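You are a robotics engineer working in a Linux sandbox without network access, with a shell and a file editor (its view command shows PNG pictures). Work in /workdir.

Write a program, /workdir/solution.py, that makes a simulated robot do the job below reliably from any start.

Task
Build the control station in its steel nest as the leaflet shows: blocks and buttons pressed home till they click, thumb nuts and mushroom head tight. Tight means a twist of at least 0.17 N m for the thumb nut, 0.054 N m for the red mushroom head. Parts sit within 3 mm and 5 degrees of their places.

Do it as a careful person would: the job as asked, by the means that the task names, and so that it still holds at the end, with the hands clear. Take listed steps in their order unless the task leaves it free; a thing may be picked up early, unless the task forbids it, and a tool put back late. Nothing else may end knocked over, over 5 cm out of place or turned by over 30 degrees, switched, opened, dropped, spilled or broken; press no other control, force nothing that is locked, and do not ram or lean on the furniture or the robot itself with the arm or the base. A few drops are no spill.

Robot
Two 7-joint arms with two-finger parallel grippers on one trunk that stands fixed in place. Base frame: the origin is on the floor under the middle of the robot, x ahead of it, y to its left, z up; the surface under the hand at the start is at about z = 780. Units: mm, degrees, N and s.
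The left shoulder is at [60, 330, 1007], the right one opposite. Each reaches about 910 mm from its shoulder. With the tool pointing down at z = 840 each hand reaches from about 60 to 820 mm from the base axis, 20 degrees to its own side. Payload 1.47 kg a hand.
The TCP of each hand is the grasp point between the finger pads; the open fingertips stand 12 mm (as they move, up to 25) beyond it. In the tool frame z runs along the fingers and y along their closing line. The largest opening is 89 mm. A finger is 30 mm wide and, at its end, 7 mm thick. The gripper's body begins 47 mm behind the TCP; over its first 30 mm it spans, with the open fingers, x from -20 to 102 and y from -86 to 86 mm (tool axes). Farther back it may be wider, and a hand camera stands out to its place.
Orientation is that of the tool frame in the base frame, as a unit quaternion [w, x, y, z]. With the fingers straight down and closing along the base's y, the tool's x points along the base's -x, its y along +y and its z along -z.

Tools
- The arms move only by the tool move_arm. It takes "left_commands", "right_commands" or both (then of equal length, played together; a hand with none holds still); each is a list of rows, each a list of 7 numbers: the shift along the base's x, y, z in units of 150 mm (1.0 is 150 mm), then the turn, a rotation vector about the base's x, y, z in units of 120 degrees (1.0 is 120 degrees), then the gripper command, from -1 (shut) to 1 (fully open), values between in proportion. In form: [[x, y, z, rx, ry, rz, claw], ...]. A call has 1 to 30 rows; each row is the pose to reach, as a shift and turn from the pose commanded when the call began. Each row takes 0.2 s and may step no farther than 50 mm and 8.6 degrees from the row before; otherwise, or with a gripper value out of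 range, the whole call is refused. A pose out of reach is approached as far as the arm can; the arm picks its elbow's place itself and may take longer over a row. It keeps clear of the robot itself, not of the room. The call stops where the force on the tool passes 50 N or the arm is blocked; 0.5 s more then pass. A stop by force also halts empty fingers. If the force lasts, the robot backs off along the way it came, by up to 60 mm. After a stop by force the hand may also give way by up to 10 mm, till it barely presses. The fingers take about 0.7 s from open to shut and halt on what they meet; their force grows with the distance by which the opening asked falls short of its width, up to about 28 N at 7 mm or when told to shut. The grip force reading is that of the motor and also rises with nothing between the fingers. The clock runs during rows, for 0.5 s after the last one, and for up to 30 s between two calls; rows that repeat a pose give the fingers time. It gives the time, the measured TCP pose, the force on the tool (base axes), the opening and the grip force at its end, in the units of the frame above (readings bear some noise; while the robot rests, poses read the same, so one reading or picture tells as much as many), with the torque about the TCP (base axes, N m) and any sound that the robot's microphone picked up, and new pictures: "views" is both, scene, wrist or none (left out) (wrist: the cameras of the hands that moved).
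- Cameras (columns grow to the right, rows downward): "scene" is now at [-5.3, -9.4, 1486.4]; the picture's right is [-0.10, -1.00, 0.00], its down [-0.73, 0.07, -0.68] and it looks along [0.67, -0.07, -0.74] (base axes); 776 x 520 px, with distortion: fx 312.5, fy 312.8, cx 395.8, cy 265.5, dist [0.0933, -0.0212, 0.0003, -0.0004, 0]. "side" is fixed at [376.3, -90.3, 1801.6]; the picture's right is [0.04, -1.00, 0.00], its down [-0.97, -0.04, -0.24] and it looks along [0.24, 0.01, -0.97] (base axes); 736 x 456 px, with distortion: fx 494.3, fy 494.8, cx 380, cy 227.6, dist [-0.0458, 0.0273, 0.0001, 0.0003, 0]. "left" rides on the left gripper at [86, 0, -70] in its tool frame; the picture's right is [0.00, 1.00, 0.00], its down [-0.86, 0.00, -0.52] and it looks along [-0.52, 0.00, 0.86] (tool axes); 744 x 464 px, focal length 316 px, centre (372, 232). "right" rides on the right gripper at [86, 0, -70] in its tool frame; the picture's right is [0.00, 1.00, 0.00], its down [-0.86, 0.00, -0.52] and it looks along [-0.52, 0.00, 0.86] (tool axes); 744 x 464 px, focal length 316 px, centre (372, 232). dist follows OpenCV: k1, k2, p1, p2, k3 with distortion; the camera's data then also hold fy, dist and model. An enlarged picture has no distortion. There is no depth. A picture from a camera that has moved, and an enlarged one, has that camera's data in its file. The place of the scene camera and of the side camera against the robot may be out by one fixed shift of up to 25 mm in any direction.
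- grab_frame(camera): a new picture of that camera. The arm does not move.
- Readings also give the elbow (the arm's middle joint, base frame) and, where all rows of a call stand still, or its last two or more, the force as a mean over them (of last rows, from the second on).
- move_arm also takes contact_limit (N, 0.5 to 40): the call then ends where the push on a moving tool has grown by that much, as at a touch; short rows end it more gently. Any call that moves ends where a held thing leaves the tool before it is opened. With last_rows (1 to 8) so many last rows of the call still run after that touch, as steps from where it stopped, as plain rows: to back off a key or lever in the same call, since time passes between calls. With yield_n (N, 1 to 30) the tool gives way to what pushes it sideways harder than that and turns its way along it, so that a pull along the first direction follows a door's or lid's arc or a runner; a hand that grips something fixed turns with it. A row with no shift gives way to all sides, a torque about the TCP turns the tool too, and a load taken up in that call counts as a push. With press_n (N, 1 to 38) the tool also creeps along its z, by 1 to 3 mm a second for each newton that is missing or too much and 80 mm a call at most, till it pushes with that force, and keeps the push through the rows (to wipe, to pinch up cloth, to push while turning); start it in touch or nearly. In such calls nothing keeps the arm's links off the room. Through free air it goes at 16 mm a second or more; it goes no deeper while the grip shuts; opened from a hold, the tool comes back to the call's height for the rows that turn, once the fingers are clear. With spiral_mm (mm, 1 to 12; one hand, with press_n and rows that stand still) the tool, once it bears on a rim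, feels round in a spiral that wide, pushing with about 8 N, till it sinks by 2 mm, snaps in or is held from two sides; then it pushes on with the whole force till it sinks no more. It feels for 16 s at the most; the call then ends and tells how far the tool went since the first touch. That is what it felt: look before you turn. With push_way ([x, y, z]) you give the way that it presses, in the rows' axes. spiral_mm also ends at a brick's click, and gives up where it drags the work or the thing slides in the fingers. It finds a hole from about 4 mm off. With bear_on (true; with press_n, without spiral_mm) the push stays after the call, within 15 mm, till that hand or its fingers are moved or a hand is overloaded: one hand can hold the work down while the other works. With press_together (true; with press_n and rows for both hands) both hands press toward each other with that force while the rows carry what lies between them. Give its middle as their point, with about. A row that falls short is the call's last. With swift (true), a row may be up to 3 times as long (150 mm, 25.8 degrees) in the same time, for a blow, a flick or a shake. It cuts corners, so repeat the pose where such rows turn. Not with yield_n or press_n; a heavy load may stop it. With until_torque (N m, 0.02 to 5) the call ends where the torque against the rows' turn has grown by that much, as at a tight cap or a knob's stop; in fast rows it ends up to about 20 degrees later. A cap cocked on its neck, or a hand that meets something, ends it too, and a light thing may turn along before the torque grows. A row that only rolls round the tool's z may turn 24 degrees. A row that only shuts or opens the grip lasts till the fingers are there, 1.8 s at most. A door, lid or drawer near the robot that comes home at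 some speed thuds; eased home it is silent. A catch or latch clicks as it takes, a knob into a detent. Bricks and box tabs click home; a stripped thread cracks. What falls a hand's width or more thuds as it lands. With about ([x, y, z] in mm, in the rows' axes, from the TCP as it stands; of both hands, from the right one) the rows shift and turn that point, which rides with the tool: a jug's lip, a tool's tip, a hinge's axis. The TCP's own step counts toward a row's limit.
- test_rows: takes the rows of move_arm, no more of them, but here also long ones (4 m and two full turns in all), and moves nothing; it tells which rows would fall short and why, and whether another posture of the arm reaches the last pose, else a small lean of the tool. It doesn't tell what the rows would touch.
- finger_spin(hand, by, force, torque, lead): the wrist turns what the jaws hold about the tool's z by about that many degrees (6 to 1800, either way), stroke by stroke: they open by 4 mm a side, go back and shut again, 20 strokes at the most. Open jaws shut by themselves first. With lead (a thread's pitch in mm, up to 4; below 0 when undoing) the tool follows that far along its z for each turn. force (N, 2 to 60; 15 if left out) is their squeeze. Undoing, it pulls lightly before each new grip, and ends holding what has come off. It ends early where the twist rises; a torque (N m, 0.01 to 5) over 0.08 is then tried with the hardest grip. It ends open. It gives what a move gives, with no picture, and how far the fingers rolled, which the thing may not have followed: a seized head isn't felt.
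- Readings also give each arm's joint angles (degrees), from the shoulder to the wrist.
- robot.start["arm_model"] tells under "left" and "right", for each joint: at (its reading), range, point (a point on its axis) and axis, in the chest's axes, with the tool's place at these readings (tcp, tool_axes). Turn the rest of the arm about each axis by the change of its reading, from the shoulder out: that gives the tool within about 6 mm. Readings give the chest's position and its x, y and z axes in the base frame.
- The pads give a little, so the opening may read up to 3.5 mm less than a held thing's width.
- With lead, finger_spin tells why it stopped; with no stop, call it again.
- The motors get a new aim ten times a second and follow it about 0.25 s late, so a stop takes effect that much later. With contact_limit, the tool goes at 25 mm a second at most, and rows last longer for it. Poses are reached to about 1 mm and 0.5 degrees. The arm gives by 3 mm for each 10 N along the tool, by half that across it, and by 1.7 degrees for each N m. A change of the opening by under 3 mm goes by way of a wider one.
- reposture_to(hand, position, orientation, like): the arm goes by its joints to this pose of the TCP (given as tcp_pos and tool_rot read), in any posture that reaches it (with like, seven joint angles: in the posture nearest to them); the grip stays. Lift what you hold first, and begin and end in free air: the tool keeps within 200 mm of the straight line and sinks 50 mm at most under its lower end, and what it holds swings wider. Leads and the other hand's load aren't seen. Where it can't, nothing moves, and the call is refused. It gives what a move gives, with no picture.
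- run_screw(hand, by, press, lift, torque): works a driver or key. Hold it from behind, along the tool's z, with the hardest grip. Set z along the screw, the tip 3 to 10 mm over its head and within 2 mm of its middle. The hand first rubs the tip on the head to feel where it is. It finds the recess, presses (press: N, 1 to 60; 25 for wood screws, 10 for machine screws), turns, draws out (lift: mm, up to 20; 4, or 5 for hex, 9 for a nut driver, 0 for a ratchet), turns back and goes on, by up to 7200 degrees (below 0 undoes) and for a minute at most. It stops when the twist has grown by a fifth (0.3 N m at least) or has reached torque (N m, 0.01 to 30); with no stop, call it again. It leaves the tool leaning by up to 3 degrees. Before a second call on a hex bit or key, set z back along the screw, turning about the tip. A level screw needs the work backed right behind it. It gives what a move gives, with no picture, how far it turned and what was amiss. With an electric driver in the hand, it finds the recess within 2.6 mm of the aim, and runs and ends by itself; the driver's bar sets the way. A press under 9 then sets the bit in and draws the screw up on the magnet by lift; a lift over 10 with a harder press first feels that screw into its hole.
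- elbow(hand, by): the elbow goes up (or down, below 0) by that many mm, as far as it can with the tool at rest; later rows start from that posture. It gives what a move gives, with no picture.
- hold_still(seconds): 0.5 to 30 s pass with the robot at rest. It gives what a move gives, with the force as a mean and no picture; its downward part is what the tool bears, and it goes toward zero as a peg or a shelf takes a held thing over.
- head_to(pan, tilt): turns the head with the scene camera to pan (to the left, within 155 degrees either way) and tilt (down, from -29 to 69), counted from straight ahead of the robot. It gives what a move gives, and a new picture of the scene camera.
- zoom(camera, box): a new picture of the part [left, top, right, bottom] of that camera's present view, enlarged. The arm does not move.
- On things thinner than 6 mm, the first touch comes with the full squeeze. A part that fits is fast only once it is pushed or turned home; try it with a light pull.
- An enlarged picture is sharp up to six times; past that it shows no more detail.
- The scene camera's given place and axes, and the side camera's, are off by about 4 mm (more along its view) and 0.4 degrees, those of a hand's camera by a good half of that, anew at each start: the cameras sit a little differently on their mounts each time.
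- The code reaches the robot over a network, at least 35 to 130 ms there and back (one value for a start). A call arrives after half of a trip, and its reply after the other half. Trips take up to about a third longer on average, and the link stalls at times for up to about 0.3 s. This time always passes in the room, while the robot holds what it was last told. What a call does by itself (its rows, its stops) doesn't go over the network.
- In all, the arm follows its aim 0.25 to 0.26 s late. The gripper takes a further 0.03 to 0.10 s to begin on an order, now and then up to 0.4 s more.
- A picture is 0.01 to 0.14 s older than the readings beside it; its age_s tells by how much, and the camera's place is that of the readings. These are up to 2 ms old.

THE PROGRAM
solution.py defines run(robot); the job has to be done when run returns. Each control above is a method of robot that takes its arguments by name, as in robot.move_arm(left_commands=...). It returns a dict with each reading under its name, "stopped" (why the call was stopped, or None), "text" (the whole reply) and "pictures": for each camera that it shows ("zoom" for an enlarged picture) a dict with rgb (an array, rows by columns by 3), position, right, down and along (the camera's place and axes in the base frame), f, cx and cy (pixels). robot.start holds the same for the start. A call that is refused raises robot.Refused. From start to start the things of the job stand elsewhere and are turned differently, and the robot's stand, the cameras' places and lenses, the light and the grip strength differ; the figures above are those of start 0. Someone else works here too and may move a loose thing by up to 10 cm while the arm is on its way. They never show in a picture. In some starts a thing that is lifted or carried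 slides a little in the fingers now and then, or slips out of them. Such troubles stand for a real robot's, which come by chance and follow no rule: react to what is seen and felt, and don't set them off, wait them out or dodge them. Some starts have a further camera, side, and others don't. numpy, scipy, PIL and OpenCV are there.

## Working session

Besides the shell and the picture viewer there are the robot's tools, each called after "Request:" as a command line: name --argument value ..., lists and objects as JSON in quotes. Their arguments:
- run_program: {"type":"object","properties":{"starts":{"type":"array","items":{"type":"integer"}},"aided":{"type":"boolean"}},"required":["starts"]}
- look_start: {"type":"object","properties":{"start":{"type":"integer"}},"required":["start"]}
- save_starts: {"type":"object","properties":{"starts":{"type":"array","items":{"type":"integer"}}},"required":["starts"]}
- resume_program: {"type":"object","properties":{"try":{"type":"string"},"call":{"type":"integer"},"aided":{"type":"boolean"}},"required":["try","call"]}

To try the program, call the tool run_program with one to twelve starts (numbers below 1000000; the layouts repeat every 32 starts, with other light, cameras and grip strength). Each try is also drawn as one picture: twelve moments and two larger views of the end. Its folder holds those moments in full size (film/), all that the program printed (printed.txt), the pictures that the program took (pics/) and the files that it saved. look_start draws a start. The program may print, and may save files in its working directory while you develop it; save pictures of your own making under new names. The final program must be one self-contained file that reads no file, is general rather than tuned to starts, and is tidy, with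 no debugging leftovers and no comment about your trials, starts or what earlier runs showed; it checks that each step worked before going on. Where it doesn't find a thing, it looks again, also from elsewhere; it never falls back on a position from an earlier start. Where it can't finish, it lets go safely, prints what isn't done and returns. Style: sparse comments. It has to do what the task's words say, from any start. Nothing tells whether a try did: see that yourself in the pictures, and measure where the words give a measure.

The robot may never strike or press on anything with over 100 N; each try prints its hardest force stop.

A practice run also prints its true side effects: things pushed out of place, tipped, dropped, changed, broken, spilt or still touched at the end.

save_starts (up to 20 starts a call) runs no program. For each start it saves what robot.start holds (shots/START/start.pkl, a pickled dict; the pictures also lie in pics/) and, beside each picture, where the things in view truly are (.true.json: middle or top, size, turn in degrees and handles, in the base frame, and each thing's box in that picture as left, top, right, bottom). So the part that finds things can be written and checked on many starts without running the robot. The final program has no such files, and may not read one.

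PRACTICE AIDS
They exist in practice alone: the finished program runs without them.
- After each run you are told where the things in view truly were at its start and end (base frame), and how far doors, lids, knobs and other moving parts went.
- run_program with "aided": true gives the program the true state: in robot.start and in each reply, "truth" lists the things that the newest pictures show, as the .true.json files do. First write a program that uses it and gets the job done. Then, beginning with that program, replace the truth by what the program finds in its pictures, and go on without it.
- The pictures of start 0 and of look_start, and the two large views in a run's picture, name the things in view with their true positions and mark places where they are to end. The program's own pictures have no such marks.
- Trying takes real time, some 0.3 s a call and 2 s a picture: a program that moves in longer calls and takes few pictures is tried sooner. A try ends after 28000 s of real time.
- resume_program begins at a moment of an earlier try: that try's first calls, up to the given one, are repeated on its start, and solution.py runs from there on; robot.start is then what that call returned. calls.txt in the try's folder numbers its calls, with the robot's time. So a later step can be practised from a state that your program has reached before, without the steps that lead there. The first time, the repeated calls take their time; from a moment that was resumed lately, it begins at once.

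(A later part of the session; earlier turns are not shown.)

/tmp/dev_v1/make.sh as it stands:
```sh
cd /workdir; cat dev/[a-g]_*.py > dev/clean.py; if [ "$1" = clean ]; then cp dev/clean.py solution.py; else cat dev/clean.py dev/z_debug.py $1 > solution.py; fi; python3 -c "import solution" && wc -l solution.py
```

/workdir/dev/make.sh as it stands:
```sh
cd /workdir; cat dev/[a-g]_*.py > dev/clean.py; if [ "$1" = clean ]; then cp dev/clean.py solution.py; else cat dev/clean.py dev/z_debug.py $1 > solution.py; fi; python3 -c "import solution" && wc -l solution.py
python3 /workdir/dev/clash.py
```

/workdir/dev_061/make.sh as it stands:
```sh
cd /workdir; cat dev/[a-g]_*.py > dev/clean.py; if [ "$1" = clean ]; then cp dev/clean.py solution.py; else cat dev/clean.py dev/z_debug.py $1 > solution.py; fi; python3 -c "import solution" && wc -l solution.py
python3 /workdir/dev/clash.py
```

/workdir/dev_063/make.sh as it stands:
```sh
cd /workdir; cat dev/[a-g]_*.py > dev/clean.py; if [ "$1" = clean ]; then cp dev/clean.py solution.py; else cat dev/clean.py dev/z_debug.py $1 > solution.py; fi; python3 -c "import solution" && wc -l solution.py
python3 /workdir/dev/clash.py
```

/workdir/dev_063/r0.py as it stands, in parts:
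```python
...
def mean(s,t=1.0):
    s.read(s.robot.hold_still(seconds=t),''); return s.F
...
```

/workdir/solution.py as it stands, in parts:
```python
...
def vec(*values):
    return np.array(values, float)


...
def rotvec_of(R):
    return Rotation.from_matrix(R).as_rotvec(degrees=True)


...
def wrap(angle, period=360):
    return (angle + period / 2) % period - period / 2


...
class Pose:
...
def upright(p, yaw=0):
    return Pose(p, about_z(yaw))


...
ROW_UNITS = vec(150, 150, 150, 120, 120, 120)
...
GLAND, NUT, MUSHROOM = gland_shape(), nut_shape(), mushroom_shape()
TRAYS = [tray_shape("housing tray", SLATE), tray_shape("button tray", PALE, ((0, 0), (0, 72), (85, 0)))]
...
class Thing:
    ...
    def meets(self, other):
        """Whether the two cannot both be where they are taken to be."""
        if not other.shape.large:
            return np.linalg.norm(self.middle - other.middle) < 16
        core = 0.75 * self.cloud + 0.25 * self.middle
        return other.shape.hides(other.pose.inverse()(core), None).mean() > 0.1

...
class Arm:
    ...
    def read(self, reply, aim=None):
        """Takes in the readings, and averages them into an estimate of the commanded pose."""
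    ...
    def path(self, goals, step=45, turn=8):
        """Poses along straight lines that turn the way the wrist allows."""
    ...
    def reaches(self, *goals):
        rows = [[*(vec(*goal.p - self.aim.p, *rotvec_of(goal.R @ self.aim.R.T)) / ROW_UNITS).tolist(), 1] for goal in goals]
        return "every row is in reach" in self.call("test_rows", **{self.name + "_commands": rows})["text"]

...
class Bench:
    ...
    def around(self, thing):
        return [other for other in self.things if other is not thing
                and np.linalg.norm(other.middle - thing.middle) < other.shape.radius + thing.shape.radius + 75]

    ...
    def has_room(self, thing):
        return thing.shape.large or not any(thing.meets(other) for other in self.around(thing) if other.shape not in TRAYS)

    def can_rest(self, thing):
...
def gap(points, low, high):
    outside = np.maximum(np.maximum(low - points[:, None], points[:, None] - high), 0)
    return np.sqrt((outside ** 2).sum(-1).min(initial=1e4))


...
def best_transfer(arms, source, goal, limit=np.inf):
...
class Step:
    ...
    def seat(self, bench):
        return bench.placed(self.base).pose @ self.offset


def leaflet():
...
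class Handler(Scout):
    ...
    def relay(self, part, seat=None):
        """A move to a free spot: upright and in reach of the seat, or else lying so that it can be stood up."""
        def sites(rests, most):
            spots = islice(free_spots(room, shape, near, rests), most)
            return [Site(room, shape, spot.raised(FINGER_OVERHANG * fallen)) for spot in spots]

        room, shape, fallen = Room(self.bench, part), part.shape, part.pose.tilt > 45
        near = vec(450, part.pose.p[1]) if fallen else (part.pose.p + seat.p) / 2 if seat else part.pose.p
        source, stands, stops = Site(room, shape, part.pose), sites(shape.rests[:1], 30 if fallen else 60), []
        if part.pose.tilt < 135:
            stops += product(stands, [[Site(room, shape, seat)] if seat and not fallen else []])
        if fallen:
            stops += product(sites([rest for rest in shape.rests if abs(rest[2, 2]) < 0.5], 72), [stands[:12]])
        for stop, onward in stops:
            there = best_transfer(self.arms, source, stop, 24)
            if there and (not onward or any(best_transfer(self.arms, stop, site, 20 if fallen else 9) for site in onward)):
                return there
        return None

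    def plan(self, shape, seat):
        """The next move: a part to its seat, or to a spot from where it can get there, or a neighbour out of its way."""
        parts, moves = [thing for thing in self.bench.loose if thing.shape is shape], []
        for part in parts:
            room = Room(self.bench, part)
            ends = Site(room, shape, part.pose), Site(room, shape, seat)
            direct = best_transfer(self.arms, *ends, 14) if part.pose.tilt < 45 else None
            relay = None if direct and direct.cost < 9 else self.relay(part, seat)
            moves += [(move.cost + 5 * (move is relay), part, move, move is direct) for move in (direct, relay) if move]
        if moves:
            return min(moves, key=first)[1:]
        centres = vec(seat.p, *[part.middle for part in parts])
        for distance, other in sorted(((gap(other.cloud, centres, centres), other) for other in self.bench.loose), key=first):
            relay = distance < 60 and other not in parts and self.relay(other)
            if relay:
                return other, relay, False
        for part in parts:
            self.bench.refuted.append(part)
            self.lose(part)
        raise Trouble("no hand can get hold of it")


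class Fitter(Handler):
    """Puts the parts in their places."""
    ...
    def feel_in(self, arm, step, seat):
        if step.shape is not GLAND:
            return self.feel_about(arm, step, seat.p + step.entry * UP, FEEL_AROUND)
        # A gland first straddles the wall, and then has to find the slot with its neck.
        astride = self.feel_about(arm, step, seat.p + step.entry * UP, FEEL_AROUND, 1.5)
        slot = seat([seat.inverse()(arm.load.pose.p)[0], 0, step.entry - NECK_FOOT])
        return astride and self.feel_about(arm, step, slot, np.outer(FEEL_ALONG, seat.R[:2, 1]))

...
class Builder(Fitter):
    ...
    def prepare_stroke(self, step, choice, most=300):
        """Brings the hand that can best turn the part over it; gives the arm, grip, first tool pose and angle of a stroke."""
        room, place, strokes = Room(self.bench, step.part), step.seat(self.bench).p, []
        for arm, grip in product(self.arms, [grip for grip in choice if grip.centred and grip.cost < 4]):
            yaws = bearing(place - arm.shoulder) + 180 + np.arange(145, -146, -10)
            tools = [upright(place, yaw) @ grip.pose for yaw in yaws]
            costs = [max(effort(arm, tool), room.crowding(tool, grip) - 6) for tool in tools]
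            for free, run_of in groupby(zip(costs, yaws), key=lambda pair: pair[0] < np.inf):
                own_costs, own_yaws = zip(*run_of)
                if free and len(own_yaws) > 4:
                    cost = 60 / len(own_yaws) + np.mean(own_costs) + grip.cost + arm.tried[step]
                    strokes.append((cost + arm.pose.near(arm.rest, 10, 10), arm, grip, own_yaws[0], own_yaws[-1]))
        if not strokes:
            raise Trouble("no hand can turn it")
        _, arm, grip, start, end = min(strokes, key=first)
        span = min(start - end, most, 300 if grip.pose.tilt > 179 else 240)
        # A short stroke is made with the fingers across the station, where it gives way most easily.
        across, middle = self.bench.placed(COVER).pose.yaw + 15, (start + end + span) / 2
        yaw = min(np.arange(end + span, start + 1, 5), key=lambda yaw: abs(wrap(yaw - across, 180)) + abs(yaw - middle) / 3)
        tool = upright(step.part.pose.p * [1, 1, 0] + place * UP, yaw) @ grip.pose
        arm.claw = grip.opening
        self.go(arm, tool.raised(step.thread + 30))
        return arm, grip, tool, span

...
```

```bash
cd /workdir; for n in 014 016 063 064 067; do for d in runs/${n}_*; do echo -n "$(basename $d) $(date -r $d/pics/000_left.png +%H:%M)-$(date -r $d/printed.txt +%H:%M)/$(wc -l < $d/calls.txt); "; done; echo; done
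cat > /tmp/mock.py <<'E'
import sys; sys.path.insert(0,'/workdir')
from solution import *
rng=np.random.default_rng(0)
class A:
    def __init__(s,seat,err): s.seat,s.err,s.q,s.force,s.n=seat,err,vec(0,0,23),np.zeros(3),0
    @property
    def load(s): return Thing(GLAND,s.seat@Pose(s.q))
    def press(s,f,rows,slide=(0,0)):
        s.n+=1; d=s.seat.R.T@vec(*slide,0); s.q=s.q+d+np.r_[rng.normal(0,.3,2),0]*(np.linalg.norm(d)>0); t=s.q+s.err
        if t[2]<19.9: t[0]=np.clip(t[0],-.5,.5)
        if t[2]<16.9: t[1]=np.clip(t[1],-.5,.5)
        floor=20 if abs(t[0])>.6 else 17 if abs(t[1])>.7 else 0
        t[2]=max(floor,t[2]-rows*(1 if rows>3 else .6)); s.q=t-s.err
step=[s for s in leaflet() if s.shape is GLAND][0]; f=Fitter.__new__(Fitter); seat=upright([690,85,800],89)
for e in ((0,0,0),(1.7,-2,0),(1.7,2,.6),(-1,3,-.6)):
    r=[]
    for _ in range(100):
        a=A(seat,vec(*e)); ok=f.feel_in(a,step,seat); r.append((ok,(a.q+a.err)[2]<16,a.n))
    print(e,np.mean(r,0))
E
python3 /tmp/mock.py
```

```text
014_start0 -19:13/614; 014_start1 -19:02/196; 014_start11 -19:11/354; 014_start14 -19:31/323; 014_start2 -18:48/98; 014_start3 -19:27/878; 014_start4 -19:07/557; 014_start5 -18:48/98; 
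016_start0 -21:00/674; 016_start1 -20:57/683; 016_start10 -20:55/344; 016_start11 -20:16/87; 016_start12 -20:44/352; 016_start2 -20:54/646; 016_start3 -20:57/548; 016_start4 -20:54/521; 016_start5 -20:55/678; 016_start7 -21:01/638; 016_start8 -20:17/87; 016_start9 -20:56/601; 
063_start16 00:00-14:19/584; 063_start17 00:00-14:20/619; 063_start18 00:00-14:23/676; 063_start19 00:00-14:20/601; 063_start20 00:00-14:21/650; 063_start21 00:00-14:19/562; 
064_start22 00:00-14:47/634; 064_start23 00:00-14:46/581; 064_start24 00:00-14:47/620; 064_start25 00:00-14:47/612; 064_start26 00:00-14:48/613; 064_start27 00:00-14:52/636; 
067_start28 00:00-16:34/596; 067_start29 00:00-16:34/621; 067_start30 00:00-16:35/604; 067_start31 00:00-16:41/766; 067_start96 00:00-16:37/802; 067_start97 00:00-16:34/613; 
(0, 0, 0) [1. 1. 2.]
(1.7, -2, 0) [ 1.    1.   19.18]
(1.7, 2, 0.6) [ 1.    1.   19.73]
(-1, 3, -0.6) [ 1.    1.   14.85]
date: runs/014_start0/pics/000_left.png: No such file or directory
date: runs/014_start1/pics/000_left.png: No such file or directory
date: runs/014_start11/pics/000_left.png: No such file or directory
date: runs/014_start14/pics/000_left.png: No such file or directory
date: runs/014_start2/pics/000_left.png: No such file or directory
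date: runs/014_start3/pics/000_left.png: No such file or directory
date: runs/014_start4/pics/000_left.png: No such file or directory
date: runs/014_start5/pics/000_left.png: No such file or directory
date: runs/016_start0/pics/000_left.png: No such file or directory
date: runs/016_start1/pics/000_left.png: No such file or directory
date: runs/016_start10/pics/000_left.png: No such file or directory
date: runs/016_start11/pics/000_left.png: No such file or directory
date: runs/016_start12/pics/000_left.png: No such file or directory
date: runs/016_start2/pics/000_left.png: No such file or directory
date: runs/016_start3/pics/000_left.png: No such file or directory
date: runs/016_start4/pics/000_left.png: No such file or directory
date: runs/016_start5/pics/000_left.png: No such file or directory
date: runs/016_start7/pics/000_left.png: No such file or directory
date: runs/016_start8/pics/000_left.png: No such file or directory
date: runs/016_start9/pics/000_left.png: No such file or directory
```

```bash
cd /workdir; cp solution.py /tmp/before.py; python3 - <<'E'
import glob
R=[("        rows = [[*(vec(*goal.p - self.aim.p, *rotvec_of(goal.R @ self.aim.R.T)) / ROW_UNITS).tolist(), 1] for goal in goals]",
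    "        rows = [[*(vec(*goal.p - self.aim.p, *rotvec_of(goal.R @ self.aim.R.T)) / ROW_UNITS).tolist(), 1]\n                for goal in goals]"),
   ("        return thing.shape.large or not any(thing.meets(other) for other in self.around(thing) if other.shape not in TRAYS)",
    "        return thing.shape.large or not any(thing.meets(other) for other in self.around(thing)\n                                            if other.shape not in TRAYS)"),
   ("            if there and (not onward or any(best_transfer(self.arms, stop, site, 20 if fallen else 9) for site in onward)):",
    "            if there and (not onward or any(best_transfer(self.arms, stop, site, 20 if fallen else 9)\n                                            for site in onward)):"),
   ("        for distance, other in sorted(((gap(other.cloud, centres, centres), other) for other in self.bench.loose), key=first):",
    "        for distance, other in sorted(((gap(other.cloud, centres, centres), other) for other in self.bench.loose),\n                                      key=first):"),
   ("        yaw = min(np.arange(end + span, start + 1, 5), key=lambda yaw: abs(wrap(yaw - across, 180)) + abs(yaw - middle) / 3)",
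    "        yaw = min(np.arange(end + span, start + 1, 5),\n                  key=lambda yaw: abs(wrap(yaw - across, 180)) + abs(yaw - middle) / 3)")]
for p in glob.glob('dev/[a-g]_*.py'):
    s=open(p).read()
    for a,b in R: s=s.replace(a,b)
    open(p,'w').write(s)
E
sh dev/make.sh clean; python3 -c "
import ast; print(ast.dump(ast.parse(open('solution.py').read()))==ast.dump(ast.parse(open('/tmp/before.py').read())))"; python3 dev/clash.py u; grep -n "open(\|truth\|pickle" solution.py; grep -c "^def run" solution.py; cp solution.py solution_069.py
```

```text
1999 solution.py
twice: []
undefined: set()
True
twice: []
undefined: set()
unused: {'run'}
unused attrs: set()
1
```

Request:
run_program --starts '[96,98,99,100,101,102]'

```text
start 96: the program ran to its end; ended at 1317 s after 750 calls; force stops 0; side effects: none; picture: runs/069_start96/film.png
truly, at the start (base frame, mm): steel nest middle [690.0, -20.0, 789.0], turned -91.0 degrees; station box middle [578.0, 258.0, 817.0], turned -86.0 degrees; cable gland middle [734.0, 328.0, 794.0], turned -86.0 degrees; cable gland middle [543.0, -26.0, 790.0], turned 5.0 degrees; station cover middle [668.0, 264.0, 795.0], turned -86.0 degrees; green contact block middle [624.0, -319.0, 801.0], turned -85.0 degrees; blue lamp block middle [736.0, -412.0, 801.0], turned -179.0 degrees; red contact block middle [692.0, -241.0, 801.0], turned 78.0 degrees; thumb nut middle [680.0, -181.0, 792.0], turned 32.0 degrees; thumb nut middle [554.0, -70.0, 788.0], turned -83.0 degrees; green run button middle [563.0, -413.0, 797.0], turned 159.0 degrees; blue pilot lens middle [832.0, -234.0, 794.0], turned 57.0 degrees; stop actuator middle [749.0, -210.0, 803.0], turned -109.0 degrees; red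 mushroom head middle [731.0, -358.0, 795.0], turned 179.0 degrees; yellow wooden block middle [525.0, -589.0, 802.0], turned -3.0 degrees; housing tray middle [646.0, 262.0, 787.0], turned -86.0 degrees
truly, at the end (base frame, mm): steel nest middle [690.0, -20.0, 789.0], turned -91.0 degrees; station box middle [691.0, -19.0, 823.0], turned -91.0 degrees; cable gland middle [693.0, 85.0, 810.0], turned 89.0 degrees; cable gland middle [688.0, -124.0, 810.0], turned -92.0 degrees; station cover middle [691.0, -19.0, 831.0], turned -92.0 degrees; green contact block middle [691.0, 23.0, 812.0], turned -91.0 degrees; blue lamp block middle [691.0, -19.0, 812.0], turned -91.0 degrees; red contact block middle [690.0, -61.0, 812.0], turned 89.0 degrees; thumb nut middle [689.0, -99.0, 850.0], turned -66.0 degrees; thumb nut middle [692.0, 61.0, 850.0], turned -71.0 degrees; green run button middle [692.0, 23.0, 845.0], turned -127.0 degrees; blue pilot lens middle [691.0, -19.0, 847.0], turned 114.0 degrees; stop actuator middle [690.0, -61.0, 851.0], turned -108.0 degrees; red mushroom head middle [690.0, -61.0, 871.0], turned 164.0 degrees; orange wooden block middle [535.0, -520.0, 802.0], turned -14.0 degrees; yellow wooden block middle [525.0, -589.0, 802.0], turned -3.0 degrees
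cover: it cannot be put in with this hold
stop actuator: it has come out of its catch
The control station is built.

start 98: the program ran to its end; ended at 966 s after 602 calls; force stops 0; side effects: none; picture: runs/069_start98/film.png
truly, at the start (base frame, mm): steel nest middle [483.0, 15.0, 789.0], turned -174.0 degrees; station box middle [535.0, 257.0, 817.0], turned -91.0 degrees; cable gland middle [685.0, 227.0, 794.0], turned -61.0 degrees; cable gland middle [716.0, 67.0, 790.0], turned -53.0 degrees; station cover middle [625.0, 255.0, 795.0], turned -91.0 degrees; green contact block middle [646.0, -83.0, 797.0], turned 147.0 degrees; blue lamp block middle [609.0, -260.0, 801.0], turned 30.0 degrees; red contact block middle [703.0, -10.0, 797.0], turned -4.0 degrees; thumb nut middle [731.0, -112.0, 788.0], turned -31.0 degrees; thumb nut middle [660.0, -181.0, 792.0], turned 35.0 degrees; green run button middle [532.0, -285.0, 797.0], turned 11.0 degrees; blue pilot lens middle [525.0, -233.0, 798.0], turned 153.0 degrees; stop actuator middle [784.0, -90.0, 799.0], turned -156.0 degrees; red mushroom head middle [662.0, -413.0, 795.0], turned 106.0 degrees; button tray middle [608.0, -305.0, 787.0], turned -90.0 degrees; orange wooden block middle [491.0, -504.0, 802.0], turned -7.0 degrees
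truly, at the end (base frame, mm): steel nest middle [483.0, 15.0, 789.0], turned -174.0 degrees; station box middle [484.0, 15.0, 823.0], turned -174.0 degrees; cable gland middle [379.0, 4.0, 810.0], turned -174.0 degrees; cable gland middle [588.0, 26.0, 810.0], turned 6.0 degrees; station cover middle [484.0, 15.0, 831.0], turned -174.0 degrees; green contact block middle [525.0, 19.0, 812.0], turned -175.0 degrees; blue lamp block middle [484.0, 15.0, 812.0], turned -174.0 degrees; red contact block middle [442.0, 10.0, 812.0], turned 6.0 degrees; thumb nut middle [404.0, 7.0, 850.0], turned 74.0 degrees; thumb nut middle [563.0, 23.0, 850.0], turned -40.0 degrees; green run button middle [526.0, 19.0, 845.0], turned 47.0 degrees; blue pilot lens middle [484.0, 15.0, 847.0], turned 173.0 degrees; stop actuator middle [443.0, 10.0, 851.0], turned -171.0 degrees; red mushroom head middle [443.0, 10.0, 871.0], turned -149.0 degrees; orange wooden block middle [491.0, -504.0, 802.0], turned -7.0 degrees; yellow wooden block middle [490.0, -574.0, 802.0], turned 4.0 degrees
thumb nut: it slipped out of the fingers
The control station is built.

start 99: the program ran to its end; ended at 979 s after 594 calls; force stops 0; side effects: none; picture: runs/069_start99/film.png
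truly, at the start (base frame, mm): steel nest middle [575.0, 133.0, 789.0], turned -94.0 degrees; station box middle [518.0, 435.0, 817.0], turned 104.0 degrees; cable gland middle [640.0, 301.0, 794.0], turned -163.0 degrees; cable gland middle [413.0, 425.0, 790.0], turned -149.0 degrees; station cover middle [719.0, 202.0, 791.0], turned 92.0 degrees; green contact block middle [516.0, -45.0, 801.0], turned -164.0 degrees; blue lamp block middle [464.0, -263.0, 801.0], turned 64.0 degrees; red contact block middle [478.0, 47.0, 797.0], turned 141.0 degrees; thumb nut middle [447.0, 191.0, 788.0], turned 16.0 degrees; thumb nut middle [732.0, -105.0, 788.0], turned 164.0 degrees; green run button middle [661.0, -107.0, 797.0], turned -18.0 degrees; blue pilot lens middle [715.0, -6.0, 794.0], turned 30.0 degrees; stop actuator middle [608.0, -176.0, 803.0], turned 167.0 degrees; red mushroom head middle [494.0, -168.0, 795.0], turned -166.0 degrees; button tray middle [558.0, -155.0, 787.0], turned -90.0 degrees; orange wooden block middle [451.0, -385.0, 802.0], turned -14.0 degrees
truly, at the end (base frame, mm): steel nest middle [575.0, 133.0, 789.0], turned -94.0 degrees; station box middle [575.0, 134.0, 823.0], turned -94.0 degrees; cable gland middle [582.0, 238.0, 810.0], turned 86.0 degrees; cable gland middle [568.0, 30.0, 810.0], turned -94.0 degrees; station cover middle [576.0, 134.0, 831.0], turned -94.0 degrees; green contact block middle [578.0, 176.0, 812.0], turned -94.0 degrees; blue lamp block middle [575.0, 134.0, 812.0], turned 86.0 degrees; red contact block middle [572.0, 92.0, 812.0], turned 85.0 degrees; thumb nut middle [581.0, 214.0, 850.0], turned -5.0 degrees; thumb nut middle [569.0, 54.0, 850.0], turned 163.0 degrees; green run button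 middle [579.0, 176.0, 845.0], turned 23.0 degrees; blue pilot lens middle [576.0, 134.0, 847.0], turned 56.0 degrees; stop actuator middle [572.0, 92.0, 851.0], turned -158.0 degrees; red mushroom head middle [572.0, 92.0, 871.0], turned -145.0 degrees; yellow wooden block middle [440.0, -454.0, 802.0], turned -3.0 degrees; orange wooden block middle [451.0, -385.0, 802.0], turned -14.0 degrees
The control station is built.

start 100: the program ran to its end; ended at 954 s after 546 calls; force stops 0; side effects: none; picture: runs/069_start100/film.png
truly, at the start (base frame, mm): steel nest middle [443.0, 27.0, 789.0], turned -81.0 degrees; station box middle [489.0, 307.0, 817.0], turned -88.0 degrees; cable gland middle [643.0, 439.0, 794.0], turned -1.0 degrees; cable gland middle [543.0, 14.0, 790.0], turned -156.0 degrees; station cover middle [579.0, 311.0, 795.0], turned -88.0 degrees; green contact block middle [735.0, -170.0, 797.0], turned -146.0 degrees; blue lamp block middle [642.0, -332.0, 801.0], turned -44.0 degrees; red contact block middle [729.0, -75.0, 797.0], turned -179.0 degrees; thumb nut middle [665.0, -61.0, 788.0], turned 12.0 degrees; thumb nut middle [658.0, -3.0, 788.0], turned -58.0 degrees; green run button middle [661.0, -196.0, 797.0], turned -144.0 degrees; blue pilot lens middle [716.0, -10.0, 795.0], turned -101.0 degrees; stop actuator middle [540.0, -178.0, 803.0], turned -94.0 degrees; red mushroom head middle [605.0, -200.0, 795.0], turned 99.0 degrees; button tray middle [558.0, -255.0, 787.0], turned -90.0 degrees; housing tray middle [557.0, 310.0, 787.0], turned -88.0 degrees
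truly, at the end (base frame, mm): steel nest middle [443.0, 27.0, 789.0], turned -81.0 degrees; station box middle [443.0, 28.0, 823.0], turned -81.0 degrees; cable gland middle [428.0, 131.0, 810.0], turned 99.0 degrees; cable gland middle [459.0, -75.0, 810.0], turned -81.0 degrees; station cover middle [444.0, 27.0, 831.0], turned -81.0 degrees; green contact block middle [437.0, 69.0, 812.0], turned -81.0 degrees; blue lamp block middle [443.0, 28.0, 812.0], turned -82.0 degrees; red contact block middle [449.0, -14.0, 812.0], turned 99.0 degrees; thumb nut middle [431.0, 107.0, 850.0], turned 19.0 degrees; thumb nut middle [455.0, -51.0, 850.0], turned -72.0 degrees; green run button middle [437.0, 69.0, 845.0], turned -91.0 degrees; blue pilot lens middle [444.0, 27.0, 847.0], turned -62.0 degrees; stop actuator middle [450.0, -14.0, 851.0], turned -46.0 degrees; red mushroom head middle [450.0, -14.0, 871.0], turned 113.0 degrees; orange wooden block middle [474.0, -482.0, 802.0], turned -13.0 degrees; yellow wooden block middle [465.0, -551.0, 802.0], turned -2.0 degrees
The control station is built.

start 101: the program ran to its end; ended at 1066 s after 610 calls; force stops 0; side effects: none; picture: runs/069_start101/film.png
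truly, at the start (base frame, mm): steel nest middle [650.0, -30.0, 789.0], turned -89.0 degrees; station box middle [524.0, 261.0, 817.0], turned -85.0 degrees; cable gland middle [685.0, 159.0, 794.0], turned -135.0 degrees; cable gland middle [786.0, 257.0, 790.0], turned -57.0 degrees; station cover middle [614.0, 268.0, 795.0], turned -85.0 degrees; green contact block middle [539.0, 7.0, 797.0], turned 141.0 degrees; blue lamp block middle [566.0, -416.0, 801.0], turned -115.0 degrees; red contact block middle [648.0, -220.0, 801.0], turned -11.0 degrees; thumb nut middle [514.0, -80.0, 788.0], turned 160.0 degrees; thumb nut middle [474.0, -316.0, 788.0], turned 88.0 degrees; green run button middle [516.0, -423.0, 797.0], turned 18.0 degrees; blue pilot lens middle [782.0, -93.0, 794.0], turned -177.0 degrees; stop actuator middle [771.0, -240.0, 799.0], turned 44.0 degrees; red mushroom head middle [707.0, -279.0, 796.0], turned 137.0 degrees; button tray middle [608.0, -305.0, 787.0], turned -90.0 degrees; orange wooden block middle [492.0, -546.0, 802.0], turned -6.0 degrees
truly, at the end (base frame, mm): steel nest middle [650.0, -30.0, 789.0], turned -89.0 degrees; station box middle [650.0, -29.0, 823.0], turned -89.0 degrees; cable gland middle [652.0, -134.0, 810.0], turned -89.0 degrees; cable gland middle [647.0, 75.0, 810.0], turned 91.0 degrees; station cover middle [650.0, -30.0, 831.0], turned -89.0 degrees; green contact block middle [649.0, 13.0, 812.0], turned 91.0 degrees; blue lamp block middle [650.0, -29.0, 812.0], turned -89.0 degrees; red contact block middle [651.0, -71.0, 812.0], turned -89.0 degrees; thumb nut middle [648.0, 51.0, 850.0], turned 155.0 degrees; thumb nut middle [651.0, -109.0, 850.0], turned 79.0 degrees; green run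 button middle [649.0, 12.0, 845.0], turned 94.0 degrees; blue pilot lens middle [650.0, -30.0, 847.0], turned -101.0 degrees; stop actuator middle [651.0, -72.0, 851.0], turned 98.0 degrees; red mushroom head middle [651.0, -72.0, 871.0], turned 147.0 degrees; orange wooden block middle [492.0, -546.0, 802.0], turned -6.0 degrees; yellow wooden block middle [492.0, -616.0, 802.0], turned 5.0 degrees
gland: it is not where it was
pilot lens: it needs another grip
The control station is built.

start 102: the program ran to its end; ended at 979 s after 605 calls; force stops 0; side effects: none; picture: runs/069_start102/film.png
truly, at the start (base frame, mm): steel nest middle [563.0, 130.0, 789.0], turned -90.0 degrees; station box middle [498.0, 414.0, 817.0], turned -93.0 degrees; cable gland middle [656.0, 417.0, 794.0], turned -106.0 degrees; cable gland middle [413.0, 163.0, 790.0], turned 52.0 degrees; station cover middle [588.0, 409.0, 795.0], turned -93.0 degrees; green contact block middle [517.0, -160.0, 801.0], turned 82.0 degrees; blue lamp block middle [564.0, -268.0, 801.0], turned -174.0 degrees; red contact block middle [463.0, -114.0, 801.0], turned -49.0 degrees; thumb nut middle [698.0, 64.0, 788.0], turned 108.0 degrees; thumb nut middle [414.0, -78.0, 788.0], turned 86.0 degrees; green run button middle [542.0, -116.0, 797.0], turned -92.0 degrees; blue pilot lens middle [657.0, 146.0, 794.0], turned -34.0 degrees; stop actuator middle [633.0, -117.0, 803.0], turned -79.0 degrees; red mushroom head middle [652.0, -181.0, 795.0], turned 9.0 degrees; orange wooden block middle [446.0, -359.0, 802.0], turned -13.0 degrees; button tray middle [558.0, -155.0, 787.0], turned -90.0 degrees
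truly, at the end (base frame, mm): steel nest middle [563.0, 130.0, 789.0], turned -90.0 degrees; station box middle [564.0, 130.0, 823.0], turned -90.0 degrees; cable gland middle [564.0, 235.0, 810.0], turned 90.0 degrees; cable gland middle [564.0, 26.0, 810.0], turned -90.0 degrees; station cover middle [564.0, 130.0, 831.0], turned -90.0 degrees; green contact block middle [564.0, 172.0, 812.0], turned 90.0 degrees; blue lamp block middle [564.0, 130.0, 812.0], turned 90.0 degrees; red contact block middle [564.0, 88.0, 812.0], turned -90.0 degrees; thumb nut middle [563.0, 50.0, 850.0], turned 101.0 degrees; thumb nut middle [564.0, 210.0, 850.0], turned 66.0 degrees; green run button middle [564.0, 172.0, 845.0], turned 102.0 degrees; blue pilot lens middle [564.0, 130.0, 847.0], turned -80.0 degrees; stop actuator middle [564.0, 88.0, 851.0], turned -40.0 degrees; red mushroom head middle [564.0, 88.0, 871.0], turned 49.0 degrees; yellow wooden block middle [437.0, -428.0, 802.0], turned -2.0 degrees; orange wooden block middle [446.0, -359.0, 802.0], turned -13.0 degrees
run button: it cannot be put in with this hold
The control station is built.
```

```bash
cd /workdir; cmp solution.py runs/069_start102/solution.py && echo same_as_tested; grep -n "#" solution.py | grep -v -- "------" | cut -c1-140; grep -n "def screw_nut" -A42 solution.py
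```

```text
same_as_tested
1409:            # Only just gripped: a firm hand on the head would work the actuator out of its catch.
1698:        # A gland first straddles the wall, and then has to find the slot with its neck.
1797:        # A short stroke is made with the fingers across the station, where it gives way most easily.
1891:        # The stop backs the wrist off a little, so that twist is made up again.
1833:    def screw_nut(self, step):
1834-        """Turns the nut down its thread stroke by stroke, and the last bit gently."""
1835-        arm, grip, tool, span = self.prepare_stroke(step, GRIPS[step.shape])
1836-        needed, about, felt, tight = 360 * step.thread / step.pitch, step.part.middle, False, False
1837-        for count in range(int((needed + 1440) / span)):
1838-            arm.settle(tool.raised(max(0, step.thread * (1 - step.progress) - 0.5)), 0.6, 2)
1839-            arm.grip(0)
1840-            if abs(arm.width - grip.width) > 4:
1841-                break
1842-            tight = felt and self.tighten(arm, step, min(100, span))
1843-            if tight:
1844-                break
1845-            if not felt:
1846-                if count == 0:
1847-                    arm.press(step.push, rows=4)
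1848-                arm.turn(span, about, until_torque=0.62 * step.torque)
1849-            stroke = (tool_yaw(tool) - tool_yaw(arm.pose) + 10) % 360 - 10
1850-            step.progress += stroke / needed
1851-            felt = not felt and step.progress > (0.6 if "torque" in arm.stopped else 1.25)
1852-            arm.grip(grip.opening)
1853-            arm.turn(-max(stroke, 1), about)
1854-        arm.grip(grip.opening)
1855-        self.check_down(arm, step, tight)
1856-        step.done = True
1857-
1858-    def spin_head(self, step):
1859-        """Spins the head down under the shut fingertips, which slip where a grip would lever the actuator out."""
1860-        arm, _, tool, span = self.prepare_stroke(step, FINGERTIPS)
1861-        heights, push = [step.thread + 1], step.push
1862-        while len(heights) < 45 and push < 5 and not self.popped:
1863-            arm.settle(tool.raised(heights[-1] + 2.5), 0.6, 2)
1864-            arm.press(push)
1865-            arm.turn(span, step.part.middle, press_n=push, push_way=[0, 0, -1])
1866-            heights.append(arm.pose.p[2] - tool.p[2])
1867-            arm.move(arm.aim.raised(8))
1868-            if len(heights) > 3 and min(heights[:-2]) - min(heights[-2:]) < 0.3:
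1869-                if heights[-1] < 1.4:
1870-                    break
1871-                push += 0.4
1872-            arm.turn(-span, step.part.middle)
1873-        step.progress = 0.9 if self.popped else 1
1874-        arm.move(arm.aim.raised(25), step=10)
1875-
```

View /workdir/runs/069_start96/film.png

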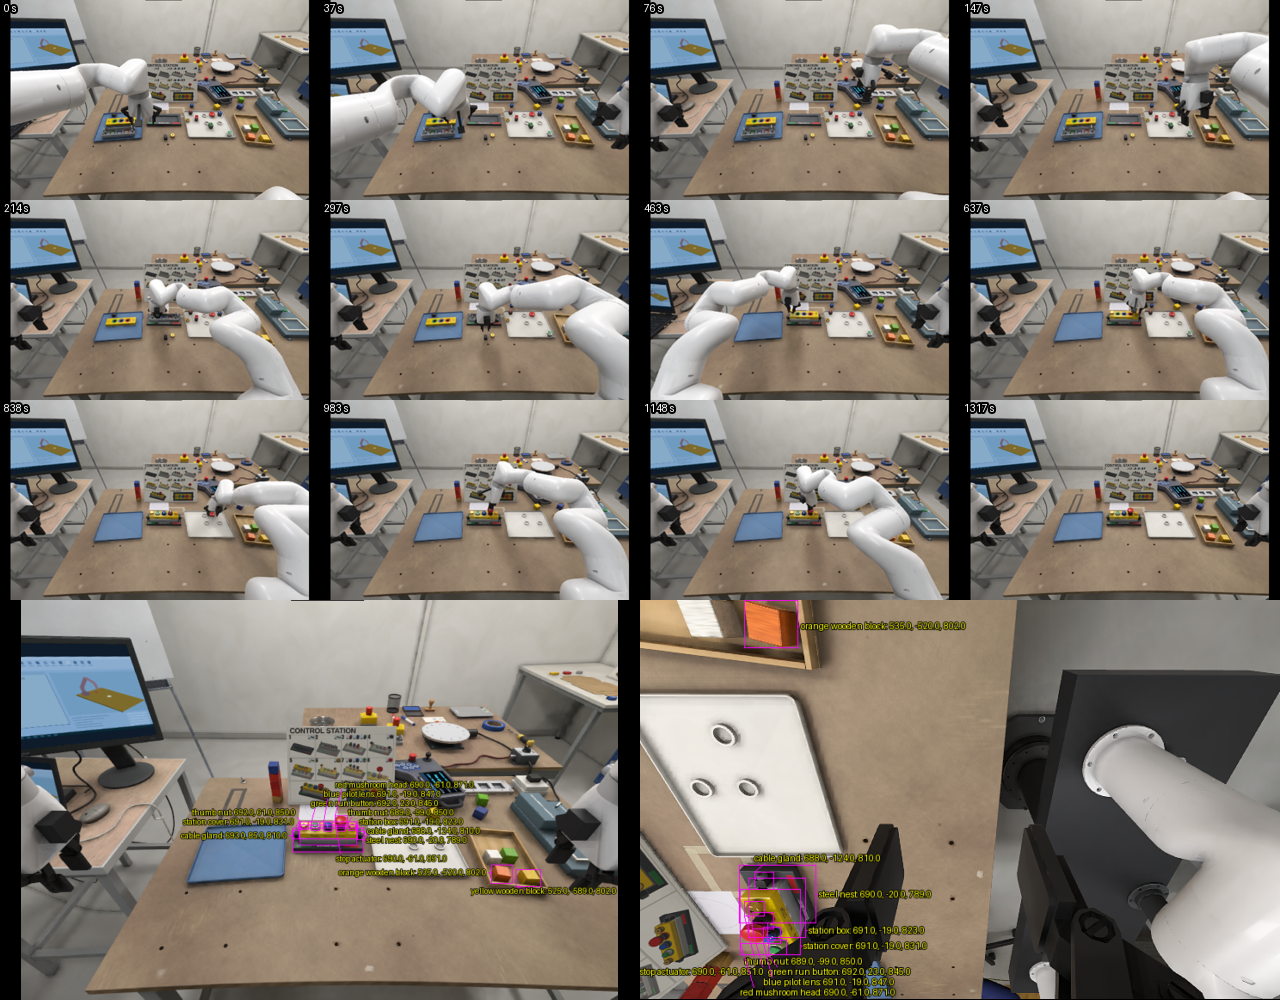

